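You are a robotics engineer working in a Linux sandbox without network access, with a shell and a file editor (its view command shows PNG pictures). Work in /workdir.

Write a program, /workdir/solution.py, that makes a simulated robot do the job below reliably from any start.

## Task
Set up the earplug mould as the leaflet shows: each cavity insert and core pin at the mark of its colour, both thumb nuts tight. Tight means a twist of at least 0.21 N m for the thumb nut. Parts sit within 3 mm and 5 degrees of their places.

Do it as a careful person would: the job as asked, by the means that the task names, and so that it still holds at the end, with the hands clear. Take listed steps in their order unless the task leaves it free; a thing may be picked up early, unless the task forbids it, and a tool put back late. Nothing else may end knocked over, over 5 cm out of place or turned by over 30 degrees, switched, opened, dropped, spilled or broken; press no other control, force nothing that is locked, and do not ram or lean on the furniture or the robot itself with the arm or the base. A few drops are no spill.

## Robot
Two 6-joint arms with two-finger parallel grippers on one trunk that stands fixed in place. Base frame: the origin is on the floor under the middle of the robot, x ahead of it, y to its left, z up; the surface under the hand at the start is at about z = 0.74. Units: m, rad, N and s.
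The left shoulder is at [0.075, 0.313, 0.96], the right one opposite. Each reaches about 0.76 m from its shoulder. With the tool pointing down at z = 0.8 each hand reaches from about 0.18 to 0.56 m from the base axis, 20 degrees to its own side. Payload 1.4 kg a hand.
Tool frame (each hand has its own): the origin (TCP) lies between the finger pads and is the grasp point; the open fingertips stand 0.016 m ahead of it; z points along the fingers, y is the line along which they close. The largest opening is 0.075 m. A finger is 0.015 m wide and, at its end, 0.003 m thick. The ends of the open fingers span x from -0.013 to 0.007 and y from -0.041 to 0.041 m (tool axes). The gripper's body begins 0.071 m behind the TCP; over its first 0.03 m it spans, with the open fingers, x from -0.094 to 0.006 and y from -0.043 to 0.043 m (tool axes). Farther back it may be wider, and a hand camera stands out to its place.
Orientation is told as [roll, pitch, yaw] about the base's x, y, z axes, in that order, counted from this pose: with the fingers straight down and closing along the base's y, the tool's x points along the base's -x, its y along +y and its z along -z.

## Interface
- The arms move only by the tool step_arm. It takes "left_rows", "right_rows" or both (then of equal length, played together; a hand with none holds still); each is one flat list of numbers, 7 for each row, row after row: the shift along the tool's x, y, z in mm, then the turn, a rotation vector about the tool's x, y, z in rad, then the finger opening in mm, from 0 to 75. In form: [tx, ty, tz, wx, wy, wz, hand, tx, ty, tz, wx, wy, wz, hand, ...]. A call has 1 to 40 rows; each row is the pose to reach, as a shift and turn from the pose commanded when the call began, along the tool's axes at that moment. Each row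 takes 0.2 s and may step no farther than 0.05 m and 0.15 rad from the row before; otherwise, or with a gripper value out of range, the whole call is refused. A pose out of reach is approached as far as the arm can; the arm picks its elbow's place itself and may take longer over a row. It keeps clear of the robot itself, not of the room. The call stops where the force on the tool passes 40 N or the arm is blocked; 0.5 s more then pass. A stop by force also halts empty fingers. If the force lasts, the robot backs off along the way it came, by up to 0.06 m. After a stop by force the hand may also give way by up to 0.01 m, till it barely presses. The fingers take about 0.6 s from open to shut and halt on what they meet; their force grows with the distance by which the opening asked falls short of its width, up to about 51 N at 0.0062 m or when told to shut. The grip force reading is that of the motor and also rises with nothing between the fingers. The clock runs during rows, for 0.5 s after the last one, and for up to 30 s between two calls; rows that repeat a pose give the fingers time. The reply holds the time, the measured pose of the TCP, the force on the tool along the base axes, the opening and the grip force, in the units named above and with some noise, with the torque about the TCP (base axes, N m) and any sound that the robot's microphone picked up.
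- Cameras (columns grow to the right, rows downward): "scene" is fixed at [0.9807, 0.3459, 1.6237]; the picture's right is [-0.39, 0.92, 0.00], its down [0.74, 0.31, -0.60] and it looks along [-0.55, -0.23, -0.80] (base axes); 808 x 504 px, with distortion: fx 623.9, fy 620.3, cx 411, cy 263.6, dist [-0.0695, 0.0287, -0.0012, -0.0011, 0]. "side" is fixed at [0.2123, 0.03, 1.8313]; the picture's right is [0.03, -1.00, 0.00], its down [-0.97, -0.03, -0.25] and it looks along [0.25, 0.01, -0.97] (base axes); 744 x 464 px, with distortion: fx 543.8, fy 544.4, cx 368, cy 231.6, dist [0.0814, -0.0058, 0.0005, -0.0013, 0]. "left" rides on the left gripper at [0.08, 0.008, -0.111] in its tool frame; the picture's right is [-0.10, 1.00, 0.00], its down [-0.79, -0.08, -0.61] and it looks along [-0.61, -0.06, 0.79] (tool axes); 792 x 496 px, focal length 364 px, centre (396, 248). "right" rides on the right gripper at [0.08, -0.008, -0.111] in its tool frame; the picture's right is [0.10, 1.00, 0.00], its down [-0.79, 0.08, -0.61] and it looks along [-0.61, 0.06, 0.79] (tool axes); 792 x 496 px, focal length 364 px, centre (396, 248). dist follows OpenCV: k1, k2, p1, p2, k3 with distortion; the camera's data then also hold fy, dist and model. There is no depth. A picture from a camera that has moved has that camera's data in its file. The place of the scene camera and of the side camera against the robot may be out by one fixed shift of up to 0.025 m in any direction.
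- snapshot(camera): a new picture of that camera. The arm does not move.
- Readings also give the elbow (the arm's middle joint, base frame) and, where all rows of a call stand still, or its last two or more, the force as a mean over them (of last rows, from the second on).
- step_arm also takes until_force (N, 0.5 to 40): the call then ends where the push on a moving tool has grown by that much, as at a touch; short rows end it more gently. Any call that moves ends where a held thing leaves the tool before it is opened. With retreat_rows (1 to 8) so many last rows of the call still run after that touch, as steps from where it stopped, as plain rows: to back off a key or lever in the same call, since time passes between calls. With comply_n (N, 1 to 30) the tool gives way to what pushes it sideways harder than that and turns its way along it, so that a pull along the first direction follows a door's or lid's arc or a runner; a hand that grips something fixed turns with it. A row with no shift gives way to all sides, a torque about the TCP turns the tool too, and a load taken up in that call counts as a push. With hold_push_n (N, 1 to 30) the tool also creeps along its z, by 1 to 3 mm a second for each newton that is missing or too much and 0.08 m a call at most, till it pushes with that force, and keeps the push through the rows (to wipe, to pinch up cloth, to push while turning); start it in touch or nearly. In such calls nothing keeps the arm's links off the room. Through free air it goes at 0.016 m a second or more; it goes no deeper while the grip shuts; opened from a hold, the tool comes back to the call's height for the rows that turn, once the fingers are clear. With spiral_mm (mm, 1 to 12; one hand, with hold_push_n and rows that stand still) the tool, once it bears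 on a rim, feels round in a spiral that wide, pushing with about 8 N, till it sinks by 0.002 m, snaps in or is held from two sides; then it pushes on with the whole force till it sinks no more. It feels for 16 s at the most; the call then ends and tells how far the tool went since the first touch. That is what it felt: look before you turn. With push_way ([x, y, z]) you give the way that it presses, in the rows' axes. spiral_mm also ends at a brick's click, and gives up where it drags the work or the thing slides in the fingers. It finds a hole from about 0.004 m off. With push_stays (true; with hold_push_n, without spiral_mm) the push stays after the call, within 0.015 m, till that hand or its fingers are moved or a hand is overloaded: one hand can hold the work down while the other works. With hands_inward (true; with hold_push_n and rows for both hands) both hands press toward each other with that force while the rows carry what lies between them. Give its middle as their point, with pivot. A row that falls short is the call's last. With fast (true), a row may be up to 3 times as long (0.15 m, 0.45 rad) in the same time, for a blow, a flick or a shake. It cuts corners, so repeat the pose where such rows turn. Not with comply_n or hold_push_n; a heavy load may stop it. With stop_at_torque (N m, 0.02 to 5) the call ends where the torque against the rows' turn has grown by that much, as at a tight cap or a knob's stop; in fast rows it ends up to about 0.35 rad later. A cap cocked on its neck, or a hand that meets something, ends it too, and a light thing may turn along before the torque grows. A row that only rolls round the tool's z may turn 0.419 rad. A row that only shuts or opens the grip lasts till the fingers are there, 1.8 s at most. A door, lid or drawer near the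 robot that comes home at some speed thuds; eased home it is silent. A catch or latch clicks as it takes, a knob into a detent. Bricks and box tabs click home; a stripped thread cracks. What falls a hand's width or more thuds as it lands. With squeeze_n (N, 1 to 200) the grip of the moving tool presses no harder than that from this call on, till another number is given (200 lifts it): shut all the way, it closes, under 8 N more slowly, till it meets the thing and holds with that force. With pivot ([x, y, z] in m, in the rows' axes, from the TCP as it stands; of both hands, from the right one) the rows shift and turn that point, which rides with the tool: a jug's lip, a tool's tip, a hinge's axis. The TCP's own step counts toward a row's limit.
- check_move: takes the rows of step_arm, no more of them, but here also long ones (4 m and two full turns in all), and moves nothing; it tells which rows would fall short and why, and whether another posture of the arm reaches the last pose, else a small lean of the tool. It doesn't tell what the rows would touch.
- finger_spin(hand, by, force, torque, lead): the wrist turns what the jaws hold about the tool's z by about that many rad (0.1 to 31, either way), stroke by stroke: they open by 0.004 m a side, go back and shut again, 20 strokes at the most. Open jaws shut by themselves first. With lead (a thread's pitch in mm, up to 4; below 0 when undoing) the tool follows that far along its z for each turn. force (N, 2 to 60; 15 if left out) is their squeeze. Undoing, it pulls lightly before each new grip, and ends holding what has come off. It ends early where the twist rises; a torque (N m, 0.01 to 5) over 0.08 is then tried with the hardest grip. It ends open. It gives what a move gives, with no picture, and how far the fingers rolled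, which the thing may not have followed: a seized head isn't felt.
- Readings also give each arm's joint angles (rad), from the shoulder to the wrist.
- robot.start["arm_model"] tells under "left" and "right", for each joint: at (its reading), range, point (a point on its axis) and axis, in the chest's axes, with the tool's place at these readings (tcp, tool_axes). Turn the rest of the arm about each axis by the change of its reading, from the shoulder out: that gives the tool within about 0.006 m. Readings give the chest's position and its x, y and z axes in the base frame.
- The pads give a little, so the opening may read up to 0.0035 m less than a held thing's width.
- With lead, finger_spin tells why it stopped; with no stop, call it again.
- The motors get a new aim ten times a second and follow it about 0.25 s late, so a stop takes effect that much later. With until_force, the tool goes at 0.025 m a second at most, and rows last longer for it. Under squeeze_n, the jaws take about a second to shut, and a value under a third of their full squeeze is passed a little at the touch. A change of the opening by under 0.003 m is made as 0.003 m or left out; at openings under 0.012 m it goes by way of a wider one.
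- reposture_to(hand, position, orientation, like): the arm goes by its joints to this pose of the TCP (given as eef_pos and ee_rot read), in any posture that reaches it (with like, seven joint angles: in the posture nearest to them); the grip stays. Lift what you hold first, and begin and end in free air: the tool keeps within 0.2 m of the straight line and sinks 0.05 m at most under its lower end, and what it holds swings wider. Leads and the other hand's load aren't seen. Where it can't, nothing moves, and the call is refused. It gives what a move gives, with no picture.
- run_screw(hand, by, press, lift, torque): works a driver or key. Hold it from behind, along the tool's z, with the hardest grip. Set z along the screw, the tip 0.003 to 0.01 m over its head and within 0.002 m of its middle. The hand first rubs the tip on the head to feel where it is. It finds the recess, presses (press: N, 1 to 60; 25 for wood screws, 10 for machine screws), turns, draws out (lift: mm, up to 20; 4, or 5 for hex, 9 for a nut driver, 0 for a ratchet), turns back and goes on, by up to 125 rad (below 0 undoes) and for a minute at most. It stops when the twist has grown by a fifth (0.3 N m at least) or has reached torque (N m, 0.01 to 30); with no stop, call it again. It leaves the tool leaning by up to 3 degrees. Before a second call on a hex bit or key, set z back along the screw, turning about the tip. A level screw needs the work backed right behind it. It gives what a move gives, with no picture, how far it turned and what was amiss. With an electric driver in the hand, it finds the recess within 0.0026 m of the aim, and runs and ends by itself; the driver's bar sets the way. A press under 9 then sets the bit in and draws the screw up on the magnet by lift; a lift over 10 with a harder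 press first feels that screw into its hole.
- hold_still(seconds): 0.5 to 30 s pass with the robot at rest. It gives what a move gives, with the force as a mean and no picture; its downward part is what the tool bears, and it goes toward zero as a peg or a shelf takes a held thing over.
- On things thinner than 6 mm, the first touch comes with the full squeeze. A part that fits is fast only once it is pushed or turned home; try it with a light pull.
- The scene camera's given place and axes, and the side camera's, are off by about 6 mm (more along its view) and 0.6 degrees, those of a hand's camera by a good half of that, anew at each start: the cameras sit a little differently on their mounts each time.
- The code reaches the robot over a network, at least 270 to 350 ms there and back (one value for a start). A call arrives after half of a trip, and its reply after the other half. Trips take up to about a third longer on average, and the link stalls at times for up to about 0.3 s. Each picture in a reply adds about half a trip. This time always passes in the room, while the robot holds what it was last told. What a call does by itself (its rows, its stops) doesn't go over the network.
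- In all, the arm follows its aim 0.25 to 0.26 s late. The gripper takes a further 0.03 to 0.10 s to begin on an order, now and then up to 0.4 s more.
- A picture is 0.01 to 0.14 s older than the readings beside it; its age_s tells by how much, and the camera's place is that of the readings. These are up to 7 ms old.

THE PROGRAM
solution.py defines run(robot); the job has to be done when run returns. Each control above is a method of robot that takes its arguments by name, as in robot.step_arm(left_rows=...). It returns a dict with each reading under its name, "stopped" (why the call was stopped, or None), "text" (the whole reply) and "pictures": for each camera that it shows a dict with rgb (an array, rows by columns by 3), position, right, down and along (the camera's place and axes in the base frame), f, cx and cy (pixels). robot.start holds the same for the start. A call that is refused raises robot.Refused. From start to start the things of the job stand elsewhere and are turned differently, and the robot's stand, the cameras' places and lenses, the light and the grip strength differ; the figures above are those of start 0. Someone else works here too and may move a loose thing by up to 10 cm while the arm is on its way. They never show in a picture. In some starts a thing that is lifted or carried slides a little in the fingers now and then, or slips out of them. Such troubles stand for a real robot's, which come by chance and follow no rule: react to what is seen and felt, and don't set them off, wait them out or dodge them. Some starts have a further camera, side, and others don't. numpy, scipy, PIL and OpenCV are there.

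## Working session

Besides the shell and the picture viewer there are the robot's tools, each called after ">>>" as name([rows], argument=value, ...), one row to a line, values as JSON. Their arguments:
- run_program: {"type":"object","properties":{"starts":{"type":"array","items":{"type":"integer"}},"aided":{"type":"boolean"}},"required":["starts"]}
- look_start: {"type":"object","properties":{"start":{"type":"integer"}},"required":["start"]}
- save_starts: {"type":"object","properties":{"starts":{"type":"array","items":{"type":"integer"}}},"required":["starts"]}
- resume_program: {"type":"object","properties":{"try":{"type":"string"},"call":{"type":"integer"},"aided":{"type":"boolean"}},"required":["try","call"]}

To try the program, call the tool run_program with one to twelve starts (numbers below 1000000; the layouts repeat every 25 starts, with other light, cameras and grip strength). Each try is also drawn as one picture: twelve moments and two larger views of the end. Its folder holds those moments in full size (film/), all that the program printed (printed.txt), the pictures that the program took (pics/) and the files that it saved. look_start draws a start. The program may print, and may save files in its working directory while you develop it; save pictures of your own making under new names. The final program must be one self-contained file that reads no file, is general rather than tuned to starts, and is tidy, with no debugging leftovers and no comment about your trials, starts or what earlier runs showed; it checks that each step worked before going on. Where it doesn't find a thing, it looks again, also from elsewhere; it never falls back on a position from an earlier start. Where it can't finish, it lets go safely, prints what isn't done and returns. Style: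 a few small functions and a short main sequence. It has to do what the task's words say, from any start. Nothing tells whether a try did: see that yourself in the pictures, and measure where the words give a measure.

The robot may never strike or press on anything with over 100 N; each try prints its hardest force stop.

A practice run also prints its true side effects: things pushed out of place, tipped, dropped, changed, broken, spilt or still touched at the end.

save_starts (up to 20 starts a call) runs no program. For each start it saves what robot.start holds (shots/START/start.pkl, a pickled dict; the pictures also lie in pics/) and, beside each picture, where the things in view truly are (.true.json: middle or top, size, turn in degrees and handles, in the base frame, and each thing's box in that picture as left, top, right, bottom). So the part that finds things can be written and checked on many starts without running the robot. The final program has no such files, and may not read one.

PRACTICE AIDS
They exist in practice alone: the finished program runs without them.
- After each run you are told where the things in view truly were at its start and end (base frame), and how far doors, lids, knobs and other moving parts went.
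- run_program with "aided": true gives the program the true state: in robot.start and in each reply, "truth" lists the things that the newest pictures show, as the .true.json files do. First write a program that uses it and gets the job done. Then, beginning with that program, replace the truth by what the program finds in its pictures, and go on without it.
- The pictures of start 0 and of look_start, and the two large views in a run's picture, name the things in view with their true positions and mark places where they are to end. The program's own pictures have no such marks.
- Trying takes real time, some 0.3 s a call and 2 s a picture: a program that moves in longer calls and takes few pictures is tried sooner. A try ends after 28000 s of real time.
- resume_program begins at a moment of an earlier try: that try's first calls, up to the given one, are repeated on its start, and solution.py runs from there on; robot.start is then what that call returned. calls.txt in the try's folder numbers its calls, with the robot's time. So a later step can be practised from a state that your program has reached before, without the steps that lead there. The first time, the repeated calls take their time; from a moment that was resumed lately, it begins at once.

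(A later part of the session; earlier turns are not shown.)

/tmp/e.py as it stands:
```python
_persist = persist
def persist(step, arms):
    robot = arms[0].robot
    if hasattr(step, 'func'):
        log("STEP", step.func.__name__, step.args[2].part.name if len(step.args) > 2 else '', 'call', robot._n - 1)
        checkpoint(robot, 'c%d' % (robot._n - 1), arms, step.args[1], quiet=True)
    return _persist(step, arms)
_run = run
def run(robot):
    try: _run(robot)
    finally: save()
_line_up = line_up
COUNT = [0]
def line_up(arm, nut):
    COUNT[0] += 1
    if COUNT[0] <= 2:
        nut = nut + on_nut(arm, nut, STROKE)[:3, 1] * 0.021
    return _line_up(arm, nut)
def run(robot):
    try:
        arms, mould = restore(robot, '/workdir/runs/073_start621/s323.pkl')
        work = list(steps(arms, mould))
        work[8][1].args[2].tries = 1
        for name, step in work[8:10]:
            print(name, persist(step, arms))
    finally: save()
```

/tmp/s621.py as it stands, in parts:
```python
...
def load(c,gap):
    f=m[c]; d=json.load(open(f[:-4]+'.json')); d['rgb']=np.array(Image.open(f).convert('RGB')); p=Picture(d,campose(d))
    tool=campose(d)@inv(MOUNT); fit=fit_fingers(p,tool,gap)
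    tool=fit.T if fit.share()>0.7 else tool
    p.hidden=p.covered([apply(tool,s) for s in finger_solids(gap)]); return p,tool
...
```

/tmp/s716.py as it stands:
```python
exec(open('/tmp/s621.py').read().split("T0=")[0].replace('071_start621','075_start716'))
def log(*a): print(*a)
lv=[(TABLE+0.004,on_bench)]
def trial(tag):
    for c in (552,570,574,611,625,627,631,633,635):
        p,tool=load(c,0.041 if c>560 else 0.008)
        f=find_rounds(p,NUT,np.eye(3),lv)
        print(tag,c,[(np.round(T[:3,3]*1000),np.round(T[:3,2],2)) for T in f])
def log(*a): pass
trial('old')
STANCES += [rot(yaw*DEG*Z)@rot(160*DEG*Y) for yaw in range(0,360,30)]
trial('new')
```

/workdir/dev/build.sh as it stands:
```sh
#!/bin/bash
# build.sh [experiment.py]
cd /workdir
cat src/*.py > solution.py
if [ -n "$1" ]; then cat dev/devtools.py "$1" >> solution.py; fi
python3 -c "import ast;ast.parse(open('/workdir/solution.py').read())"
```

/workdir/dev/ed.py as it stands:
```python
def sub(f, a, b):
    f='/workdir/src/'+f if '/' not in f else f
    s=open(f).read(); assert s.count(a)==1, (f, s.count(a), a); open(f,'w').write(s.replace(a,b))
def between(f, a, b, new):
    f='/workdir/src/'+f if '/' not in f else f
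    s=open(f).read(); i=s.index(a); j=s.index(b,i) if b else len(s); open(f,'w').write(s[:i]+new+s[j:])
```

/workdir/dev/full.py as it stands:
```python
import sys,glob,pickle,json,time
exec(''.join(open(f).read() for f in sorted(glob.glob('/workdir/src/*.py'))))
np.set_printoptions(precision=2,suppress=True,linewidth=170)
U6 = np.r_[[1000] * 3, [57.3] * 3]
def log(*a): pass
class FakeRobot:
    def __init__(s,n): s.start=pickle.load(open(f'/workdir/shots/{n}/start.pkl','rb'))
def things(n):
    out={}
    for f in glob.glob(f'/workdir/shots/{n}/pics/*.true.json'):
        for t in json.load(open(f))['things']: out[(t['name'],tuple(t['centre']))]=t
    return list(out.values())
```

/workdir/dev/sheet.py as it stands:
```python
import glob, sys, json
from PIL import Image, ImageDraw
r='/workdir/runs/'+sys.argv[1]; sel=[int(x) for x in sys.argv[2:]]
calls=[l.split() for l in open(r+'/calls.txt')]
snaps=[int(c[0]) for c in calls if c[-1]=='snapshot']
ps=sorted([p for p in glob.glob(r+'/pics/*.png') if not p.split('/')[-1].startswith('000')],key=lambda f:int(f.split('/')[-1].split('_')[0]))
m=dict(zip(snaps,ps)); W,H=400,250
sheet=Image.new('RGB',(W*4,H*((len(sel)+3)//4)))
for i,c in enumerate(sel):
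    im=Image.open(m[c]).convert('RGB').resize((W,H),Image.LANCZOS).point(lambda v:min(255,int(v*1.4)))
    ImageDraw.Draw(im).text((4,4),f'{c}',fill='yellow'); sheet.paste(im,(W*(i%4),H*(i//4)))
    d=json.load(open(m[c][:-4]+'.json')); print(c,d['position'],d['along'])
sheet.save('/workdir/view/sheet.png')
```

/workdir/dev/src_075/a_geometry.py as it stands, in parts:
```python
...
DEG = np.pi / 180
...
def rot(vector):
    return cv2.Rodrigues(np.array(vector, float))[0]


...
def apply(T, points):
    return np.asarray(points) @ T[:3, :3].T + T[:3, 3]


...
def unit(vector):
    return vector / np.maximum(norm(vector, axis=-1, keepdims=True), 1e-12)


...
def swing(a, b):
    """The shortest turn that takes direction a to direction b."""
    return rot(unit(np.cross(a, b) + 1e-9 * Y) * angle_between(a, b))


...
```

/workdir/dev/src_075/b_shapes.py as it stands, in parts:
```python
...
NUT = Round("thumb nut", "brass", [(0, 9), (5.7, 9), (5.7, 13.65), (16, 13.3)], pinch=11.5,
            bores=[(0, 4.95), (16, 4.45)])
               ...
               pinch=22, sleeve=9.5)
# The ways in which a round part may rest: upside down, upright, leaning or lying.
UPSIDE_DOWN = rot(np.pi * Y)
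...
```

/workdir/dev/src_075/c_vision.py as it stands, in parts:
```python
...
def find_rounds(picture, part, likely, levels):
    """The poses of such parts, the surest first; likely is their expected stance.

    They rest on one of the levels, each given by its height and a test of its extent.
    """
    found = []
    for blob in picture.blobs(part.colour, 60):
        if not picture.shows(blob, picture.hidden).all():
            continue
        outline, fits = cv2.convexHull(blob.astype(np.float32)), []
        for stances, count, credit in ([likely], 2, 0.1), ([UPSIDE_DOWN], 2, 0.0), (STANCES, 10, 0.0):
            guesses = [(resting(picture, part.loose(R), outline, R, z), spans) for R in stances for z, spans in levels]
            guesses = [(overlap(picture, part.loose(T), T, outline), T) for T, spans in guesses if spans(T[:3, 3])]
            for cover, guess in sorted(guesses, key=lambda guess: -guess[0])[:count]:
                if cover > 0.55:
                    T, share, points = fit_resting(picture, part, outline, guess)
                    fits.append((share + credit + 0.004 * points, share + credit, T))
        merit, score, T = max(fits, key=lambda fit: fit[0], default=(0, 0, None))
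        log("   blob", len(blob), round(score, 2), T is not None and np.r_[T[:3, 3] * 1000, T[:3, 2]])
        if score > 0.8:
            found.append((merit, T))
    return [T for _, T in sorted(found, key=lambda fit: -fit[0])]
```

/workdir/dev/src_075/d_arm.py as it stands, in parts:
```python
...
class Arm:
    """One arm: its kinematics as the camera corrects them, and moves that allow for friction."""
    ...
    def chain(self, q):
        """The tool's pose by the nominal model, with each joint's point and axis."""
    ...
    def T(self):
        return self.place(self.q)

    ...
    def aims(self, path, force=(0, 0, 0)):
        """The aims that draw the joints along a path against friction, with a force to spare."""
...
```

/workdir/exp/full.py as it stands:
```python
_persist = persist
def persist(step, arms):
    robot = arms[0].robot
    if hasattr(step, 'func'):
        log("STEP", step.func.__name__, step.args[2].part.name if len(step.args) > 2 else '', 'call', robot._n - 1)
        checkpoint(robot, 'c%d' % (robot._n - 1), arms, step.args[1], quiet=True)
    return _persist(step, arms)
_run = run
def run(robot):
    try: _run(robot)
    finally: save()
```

```bash
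cd /workdir; cat > /tmp/p.py <<'EOT'
exec(open('/workdir/dev/ed.py').read())
between('b_shapes.py','# The ways in which a round part may rest',None,'''

def leaning(*tilts):
    """The stances of a round part that leans by these angles, to any side."""
    return [rot(yaw * DEG * Z) @ rot(tilt * DEG * Y) for tilt in tilts for yaw in range(0, 360, 30)]


# The ways in which a round part may rest, in groups: the stances, how many of them to try, and a credit.
STANCES = [([rot(np.pi * Y)], 2, 0.0), (leaning(163), 3, -0.05), ([np.eye(3)] + leaning(17, 52, 72, 90), 10, 0.0)]
''')
sub('c_vision.py','in ([likely], 2, 0.1), ([UPSIDE_DOWN], 2, 0.0), (STANCES, 10, 0.0):','in [([likely], 2, 0.1), *STANCES]:')
EOT
python3 /tmp/p.py; tail -16 src/b_shapes.py; grep -n "UPSIDE_DOWN\|STANCES" src/*.py
python3 - <<'EOT'
exec(open('/tmp/s716.py').read().split("trial('old')")[0])
trial('new')
for c in (611,625,627,633,635):
    p,tool=load(c,0.041); R=swing(Z,unit(np.array([0.02,-0.29,-0.96])))
    print('likely',c,[(np.round(T[:3,3]*1000),np.round(T[:3,2],2)) for T in find_rounds(p,NUT,R,lv)])
EOT
```

```text
           for c, bore in zip(COLOURS, (4.85, 5.45, 6.1, 6.7))}
PIN = [(0, 1), (2.2, 2.15), (13, 2.15), (13, 3.95), (22, 3.95), (22, 8), (34, 8), (36, 6.8)]
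PINS = {c: Round(c + " pin", c, PIN, pinch=30.5, tint=22, sleeve=21.5) for c in COLOURS}
NUT = Round("thumb nut", "brass", [(0, 9), (5.7, 9), (5.7, 13.65), (16, 13.3)], pinch=11.5,
            bores=[(0, 4.95), (16, 4.45)])
NOZZLE = Round("nozzle", "orange", [(0, 2.85), (1.6, 3.8), (8.8, 3.8), (8.8, 6.8), (16.8, 9.9), (29, 10)],
               pinch=22, sleeve=9.5)


def leaning(*tilts):
    """The stances of a round part that leans by these angles, to any side."""
    return [rot(yaw * DEG * Z) @ rot(tilt * DEG * Y) for tilt in tilts for yaw in range(0, 360, 30)]


# The ways in which a round part may rest, in groups: the stances, how many of them to try, and a credit.
STANCES = [([rot(np.pi * Y)], 2, 0.0), (leaning(163), 3, -0.05), ([np.eye(3)] + leaning(17, 52, 72, 90), 10, 0.0)]
src/b_shapes.py:165:STANCES = [([rot(np.pi * Y)], 2, 0.0), (leaning(163), 3, -0.05), ([np.eye(3)] + leaning(17, 52, 72, 90), 10, 0.0)]
src/c_vision.py:288:        for stances, count, credit in [([likely], 2, 0.1), *STANCES]:
new 552 [(array([ 488., -260.,  763.]), array([ 0.  , -0.28, -0.96]))]
new 570 [(array([ 503., -261.,  770.]), array([ 0.01, -0.29, -0.96]))]
new 574 [(array([ 488., -259.,  763.]), array([ 0.02, -0.32, -0.95]))]
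new 611 []
new 625 [(array([ 488., -258.,  769.]), array([ 0.01, -0.26, -0.96]))]
new 627 [(array([ 481., -250.,  764.]), array([ 0.01, -0.27, -0.96]))]
new 631 []
new 633 [(array([ 486., -256.,  770.]), array([-0.  , -0.27, -0.96]))]
new 635 []
likely 611 [(array([ 489., -265.,  768.]), array([ 0.02, -0.28, -0.96]))]
likely 625 [(array([ 488., -258.,  769.]), array([ 0.01, -0.26, -0.97]))]
likely 627 [(array([ 480., -251.,  765.]), array([-0.  , -0.27, -0.96]))]
likely 633 [(array([ 486., -255.,  770.]), array([ 0.  , -0.27, -0.96]))]
likely 635 []
```

```bash
cd /workdir
cat > exp/upto3.py <<'EOT'
_steps = steps
def steps(arms, mould):
    return list(_steps(arms, mould))[:3]
_send = Arm.send
def send_logged(self, aims):
    try: _send(self, aims)
    except Mishap:
        log("REPLY", self.side, self.reply["text"][:900].replace("\n", " | "))
        log("AIMS", np.array(aims)[-1], 'q', self.q, 'low', self.low, 'high', self.high, 'aim at', self.chain(aims[-1])[0][:3, 3])
        raise
Arm.send = send_logged
_plan_tow = plan_tow
def plan_tow(arms, poses, stud):
    r = _plan_tow(arms, poses, stud)
    log("PLAN", r[0].side, r[1] / DEG, r[2], apply(poses[0], stud), apply(poses[-1], stud))
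    return r
EOT
cat exp/full.py exp/upto3.py > /tmp/e.py; dev/build.sh /tmp/e.py
```

```text
(no output)
```

>>> run_program(starts=[714,716])

```text
start 714: the program ran to its end; ended at 275 s after 114 calls; force stops 0; side effects: none; picture: runs/076_start714/film.png
truly, at the start (base frame, m): mould bolster middle [0.556, 0.039, 0.773], turned 168.0 degrees; cavity insert middle [0.449, 0.289, 0.758], turned -90.0 degrees; core pin middle [0.569, 0.272, 0.764], turned -90.0 degrees; cavity insert middle [0.45, 0.385, 0.758], turned -90.0 degrees; core pin middle [0.524, 0.272, 0.764], turned -90.0 degrees; cavity insert middle [0.449, 0.241, 0.758], turned -90.0 degrees; core pin middle [0.57, 0.352, 0.764], turned -90.0 degrees; cavity insert middle [0.449, 0.337, 0.758], turned -90.0 degrees; core pin middle [0.525, 0.352, 0.764], turned -90.0 degrees; mould lid plate middle [0.567, -0.15, 0.761], turned -89.0 degrees; filling nozzle middle [0.467, -0.153, 0.76], turned -89.0 degrees; thumb nut middle [0.465, -0.093, 0.752], turned -89.0 degrees; thumb nut middle [0.383, -0.296, 0.748], turned -172.0 degrees; plate tray middle [0.517, -0.152, 0.748], turned -89.0 degrees; insert tray middle [0.504, 0.312, 0.754], turned -90.0 degrees
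truly, at the end (base frame, m): mould bolster middle [0.281, -0.062, 0.773], turned 92.0 degrees; cavity insert middle [0.449, 0.289, 0.758], turned -90.0 degrees; core pin middle [0.569, 0.272, 0.764], turned -90.0 degrees; cavity insert middle [0.45, 0.385, 0.758], turned -90.0 degrees; core pin middle [0.524, 0.272, 0.764], turned -90.0 degrees; cavity insert middle [0.449, 0.241, 0.758], turned -90.0 degrees; core pin middle [0.57, 0.352, 0.764], turned -90.0 degrees; cavity insert middle [0.449, 0.337, 0.758], turned -90.0 degrees; core pin middle [0.525, 0.352, 0.764], turned -90.0 degrees; mould lid plate middle [0.567, -0.15, 0.761], turned -89.0 degrees; filling nozzle middle [0.467, -0.153, 0.76], turned -89.0 degrees; thumb nut middle [0.465, -0.093, 0.752], turned -89.0 degrees; thumb nut middle [0.383, -0.296, 0.748], turned -172.0 degrees; insert tray middle [0.504, 0.312, 0.754], turned -90.0 degrees; plate tray middle [0.517, -0.152, 0.748], turned -89.0 degrees
trouble: the left arm fell short
the mould is set up

start 716: the program ran to its end; ended at 259 s after 109 calls; force stops 0; side effects: none; picture: runs/076_start716/film.png
truly, at the start (base frame, m): mould bolster middle [0.547, 0.083, 0.773], turned -60.0 degrees; cavity insert middle [0.448, 0.312, 0.758], turned -93.0 degrees; core pin middle [0.567, 0.289, 0.764], turned -93.0 degrees; cavity insert middle [0.454, 0.408, 0.758], turned -93.0 degrees; core pin middle [0.522, 0.292, 0.764], turned -93.0 degrees; cavity insert middle [0.446, 0.264, 0.758], turned -93.0 degrees; core pin middle [0.572, 0.369, 0.764], turned -93.0 degrees; cavity insert middle [0.451, 0.36, 0.758], turned -93.0 degrees; core pin middle [0.527, 0.372, 0.764], turned -93.0 degrees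; mould lid plate middle [0.57, -0.165, 0.761], turned -90.0 degrees; filling nozzle middle [0.47, -0.165, 0.76], turned -90.0 degrees; thumb nut middle [0.47, -0.105, 0.752], turned -90.0 degrees; thumb nut middle [0.452, -0.321, 0.748], turned -14.0 degrees; insert tray middle [0.505, 0.333, 0.754], turned -93.0 degrees; plate tray middle [0.52, -0.165, 0.748], turned -90.0 degrees
truly, at the end (base frame, m): mould bolster middle [0.297, -0.042, 0.773], turned -84.0 degrees; cavity insert middle [0.448, 0.312, 0.758], turned -93.0 degrees; core pin middle [0.567, 0.289, 0.764], turned -93.0 degrees; cavity insert middle [0.454, 0.408, 0.758], turned -93.0 degrees; core pin middle [0.522, 0.292, 0.764], turned -93.0 degrees; cavity insert middle [0.446, 0.264, 0.758], turned -93.0 degrees; core pin middle [0.572, 0.369, 0.764], turned -93.0 degrees; cavity insert middle [0.451, 0.36, 0.758], turned -93.0 degrees; core pin middle [0.527, 0.372, 0.764], turned -93.0 degrees; mould lid plate middle [0.57, -0.165, 0.761], turned -90.0 degrees; filling nozzle middle [0.47, -0.165, 0.76], turned -90.0 degrees; thumb nut middle [0.47, -0.105, 0.752], turned -90.0 degrees; thumb nut middle [0.452, -0.321, 0.748], turned -14.0 degrees; insert tray middle [0.505, 0.333, 0.754], turned -93.0 degrees; plate tray middle [0.52, -0.165, 0.748], turned -90.0 degrees
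the mould is set up
```

```bash
cd /workdir; cp dev/final_075.py solution.py; for s in 714 716; do echo == $s; grep -E "PLAN|tow|STOP|REPLY|AIMS|collar|lane" runs/076_start$s/log.txt | cut -c1-700; done; python3 dev/sheet.py 075_start716 $(grep snapshot runs/075_start716/calls.txt | awk '$1>30 && $1<100{printf "%s ", $1}' | cut -d' ' -f1-8)
```

```text
== 714
[15] lane 0.08113226353136158
[16] PLAN left -121.6945037779113 5 [0.49 0.06 0.77] [0.29 0.06 0.77]
[18] collar 0.0204
[18]   tow [-9.37 -0.05  0.  ] [-25.94   0.29  -0.  ] -4.436404307112229
[18]   tow [-13.41   0.31   0.  ] [-31.04   2.76  -0.  ] -5.372052982455799
[18]   tow [-16.01   0.58   0.  ] [-20.05   2.06  -0.  ] -6.634623930952155
[18]   tow [-17.57   0.66   0.  ] [-11.95   0.59  -0.  ] -6.726429125655908
[18]   tow [-18.23   0.9    0.  ] [-5.11  1.84 -0.  ] -6.967343416221516
[18] STOP fell short 0.0207 [0.31 0.05 0.79] ["left hand out of reach, approached as far as the arm canrow 2 (row 2: the arm would meet the robot's body; short by 0.009 m and 0.035 rad)"]
[18] REPLY left time: 106.8 | left_eef_pos: [0.3053, 0.0477, 0.7927] | left_ee_rot: [-0.017, -0.047, 1.002] | left_ft_force: [21.9, -0.9, 1.4] | left_wrist_torque: [0.25, -0.16, -0.11] | left_finger_gap: 0.0207 | left_grasp_force: 49.9 | left_joint angles: [0.698, 0.492, 0.0, 1.995, 0.644, 1.62, 1.7] | left_elbow: [0.171, 0.2072, 1.193] | left hand out of reach, approached as far as the arm can: row 2 (row 2: the arm would meet the robot's body; short by 0.009 m and 0.035 rad) | right_eef_pos: [0.2473, -0.3944, 0.9497] | right_ee_rot: [-0.002, 0.075, -0.056] | right_ft_force: [2.5, 0.2, 0.4] | right_wrist_torque: [-0.07, -0.03, -0.02] | right_finger_gap: 0.0751 | right_grasp_force: 0.1 | rig
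[18] AIMS [0.79 0.45 2.13 0.94 1.39 1.69] q [0.69 0.49 1.99 0.64 1.62 1.7 ] low [-2.58 -1.54  0.03 -1.54  0.03 -2.06] high [3.02 2.06 3.05 1.54 3.11 2.06] aim at [0.18 0.08 0.81]
[18] lane 0.08113226353136158
[19] PLAN left -210.81073891340063 5 [0.33 0.06 0.77] [0.29 0.17 0.77]
[21] collar 0.0204
[21]   tow [-2.52  6.18  0.  ] [-8.55  2.66  0.  ] 0.2735857914060169
[21]   tow [-4.57  7.51  0.  ] [-15.77  10.24   0.  ] 0.6366645007387373
[21]   tow [-5.53  8.    0.  ] [-7.4   3.78  0.  ] 0.9331667624823403
[21]   tow [-6.6   8.99  0.  ] [-8.23  7.62  0.  ] 1.146215978860221
[22] PLAN left -174.17971852855686 5 [0.45 0.05 0.77] [ 0.3  -0.03  0.77]
[24] collar 0.0204
[24]   tow [-5.75 -2.1   0.  ] [-4.6   7.45 -0.  ] -2.2189969617013583
[24]   tow [-6.4  -0.64  0.  ] [-4.94 11.24 -0.  ] -2.504572275216832
[24]   tow [-6.61  0.68  0.  ] [-1.62 10.17 -0.  ] -2.683128712029137
[24]   tow [-6.59  1.23  0.  ] [ 0.08  4.25 -0.  ] -3.0656605621447452
[24]   tow [-6.22  0.44  0.  ] [ 2.91 -6.08 -0.  ] -3.1712920115600784
[24]   tow [-6.42 -0.72  0.  ] [-1.58 -8.94 -0.  ] -3.001208385030596
[25] PLAN right -45.1575878873542 5 [ 0.32 -0.02  0.77] [ 0.3  -0.15  0.77]
[26] collar 0.0204
[26]   tow [-1.69 -8.39  0.  ] [ -5.88 -18.93  -0.  ] -1.195339858906297
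[26]   tow [ -2.74 -10.4    0.  ] [ -8.1  -15.46  -0.  ] -0.9061354057081639
[26]   tow [ -3.47 -12.01   0.  ] [ -5.61 -12.39  -0.  ] -1.0393142601915484
[26]   tow [ -3.69 -12.99   0.  ] [-1.65 -7.51 -0.  ] -1.271055770888374
[26]   tow [ -3.54 -13.2    0.  ] [ 1.12 -1.66 -0.  ] -1.3909351865528663
== 716
[17] lane 0.07049909826668135
[18] PLAN left 67.6844844003059 5 [0.51 0.15 0.77] [0.29 0.12 0.77]
[20] collar 0.0204
[20]   tow [-7.22 -0.66  0.  ] [-10.26   3.85  -0.  ] -3.1711658376347707
[20]   tow [-9.82  0.    0.  ] [-19.97   5.12  -0.  ] -2.9980365032151735
[20]   tow [-11.83   0.72   0.  ] [-15.51   5.49  -0.  ] -3.162658444311517
[20]   tow [-13.44   1.14   0.  ] [-12.39   3.24  -0.  ] -3.2824626161155335
[20]   tow [-14.2    1.31   0.  ] [-5.79  1.31 -0.  ] -3.0133683447162163
[20]   tow [-14.76   1.31   0.  ] [-4.37  0.02 -0.  ] -3.4928085587402347
[20]   tow [-14.96   1.21   0.  ] [-1.5  -0.81 -0.  ] -4.20644283543814
[21] PLAN left -17.859310528257698 5 [0.3  0.12 0.77] [0.29 0.16 0.77]
[23] collar 0.0204
[23]   tow [-2.48  6.89  0.  ] [-9.93  7.73 -0.  ] -0.4006819651327653
[23]   tow [-4.04  7.76  0.  ] [-11.99   6.72  -0.  ] -0.4915379133814124
[24] PLAN left -2.3415302726873213 5 [0.46 0.07 0.77] [ 0.3  -0.04  0.77]
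[26] collar 0.0204
[26]   tow [-5.69 -1.83  0.  ] [-6.07 12.55 -0.  ] -3.019852966476
[26]   tow [-6.98  0.66  0.  ] [-9.89 19.11 -0.  ] -3.259680281194166
[26]   tow [-7.9   3.38  0.  ] [-7.09 20.96 -0.  ] -3.4002063678600924
[26]   tow [-8.1  5.5  0. ] [-1.53 16.25 -0.  ] -3.9279906329683367
[26]   tow [-7.86  6.55  0.  ] [ 1.83  8.08 -0.  ] -4.571170688955295
[26]   tow [-7.4   5.99  0.  ] [ 3.54 -4.32 -0.  ] -4.9350565813506275
[26]   tow [-7.56  4.93  0.  ] [-1.2  -8.15 -0.  ] -5.009547441194306
[27] PLAN right 137.29451369279846 5 [ 0.3  -0.04  0.77] [ 0.3  -0.15  0.77]
[28] collar 0.0204
[28]   tow [-0.67 -8.4   0.  ] [ -3.84 -18.5   -0.  ] -0.8685991829292528
[28]   tow [-0.98 -9.46  0.  ] [-2.44 -8.11 -0.  ] -0.6233034470637389
[28]   tow [ -1.82 -11.14   0.  ] [ -6.41 -12.93  -0.  ] -0.40516221976960587
[28]   tow [ -2.5  -12.43   0.  ] [-5.27 -9.9  -0.  ] -0.39391908099817297
32 [0.2688, 0.2772, 1.068] [0.6565, -0.1854, -0.7312]
35 [0.3936, -0.0228, 0.9326] [0.708, 0.6175, -0.3427]
38 [0.4232, 0.1379, 0.9735] [0.6839, -0.4258, -0.5924]
40 [0.4156, 0.1685, 0.9477] [0.6832, 0.0108, -0.7301]
61 [0.3127, 0.0026, 0.9753] [0.5087, 0.6415, -0.5742]
64 [0.2903, 0.1591, 0.9815] [0.5618, -0.4848, -0.6703]
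66 [0.2383, 0.1862, 0.9432] [0.4884, -0.4614, -0.7406]
85 [0.2858, 0.0043, 0.9788] [0.4684, 0.6725, -0.573]
```

```bash
cd /workdir; python3 dev/final.py; cp solution.py dev/final_077.py; cp -r src dev/src_077; diff dev/final_075.py solution.py
```

```text
unused local sunk depth
1695 lines
243,246c243,251
< # The ways in which a round part may rest: upside down, upright, leaning or lying.
< UPSIDE_DOWN = rot(np.pi * Y)
< STANCES = [np.eye(3)] + [rot(yaw * DEG * Z) @ rot(tilt * DEG * Y)
<                          for tilt in (17, 52, 72, 90) for yaw in range(0, 360, 30)]
---
> 
> 
> def leaning(*tilts):
>     """The stances of a round part that leans by these angles, to any side."""
>     return [rot(yaw * DEG * Z) @ rot(tilt * DEG * Y) for tilt in tilts for yaw in range(0, 360, 30)]
> 
> 
> # The ways in which a round part may rest, in groups: the stances, how many of them to try, and a credit.
> STANCES = [([rot(np.pi * Y)], 2, 0.0), (leaning(163), 3, -0.05), ([np.eye(3)] + leaning(17, 52, 72, 90), 10, 0.0)]
534c539
<         for stances, count, credit in ([likely], 2, 0.1), ([UPSIDE_DOWN], 2, 0.0), (STANCES, 10, 0.0):
---
>         for stances, count, credit in [([likely], 2, 0.1), *STANCES]:
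1441c1446
<     elif seat.tries % 3 == 0:
---
>     elif seat.tries % 2:
1618c1623
<     if norm(offset(tool, arm.T)[:3]) > 6 * MM:
---
>     if norm(offset(tool, arm.T)[:3]) > 9 * MM:
1670c1675
<     for _ in range(6):
---
>     for _ in range(8):
```

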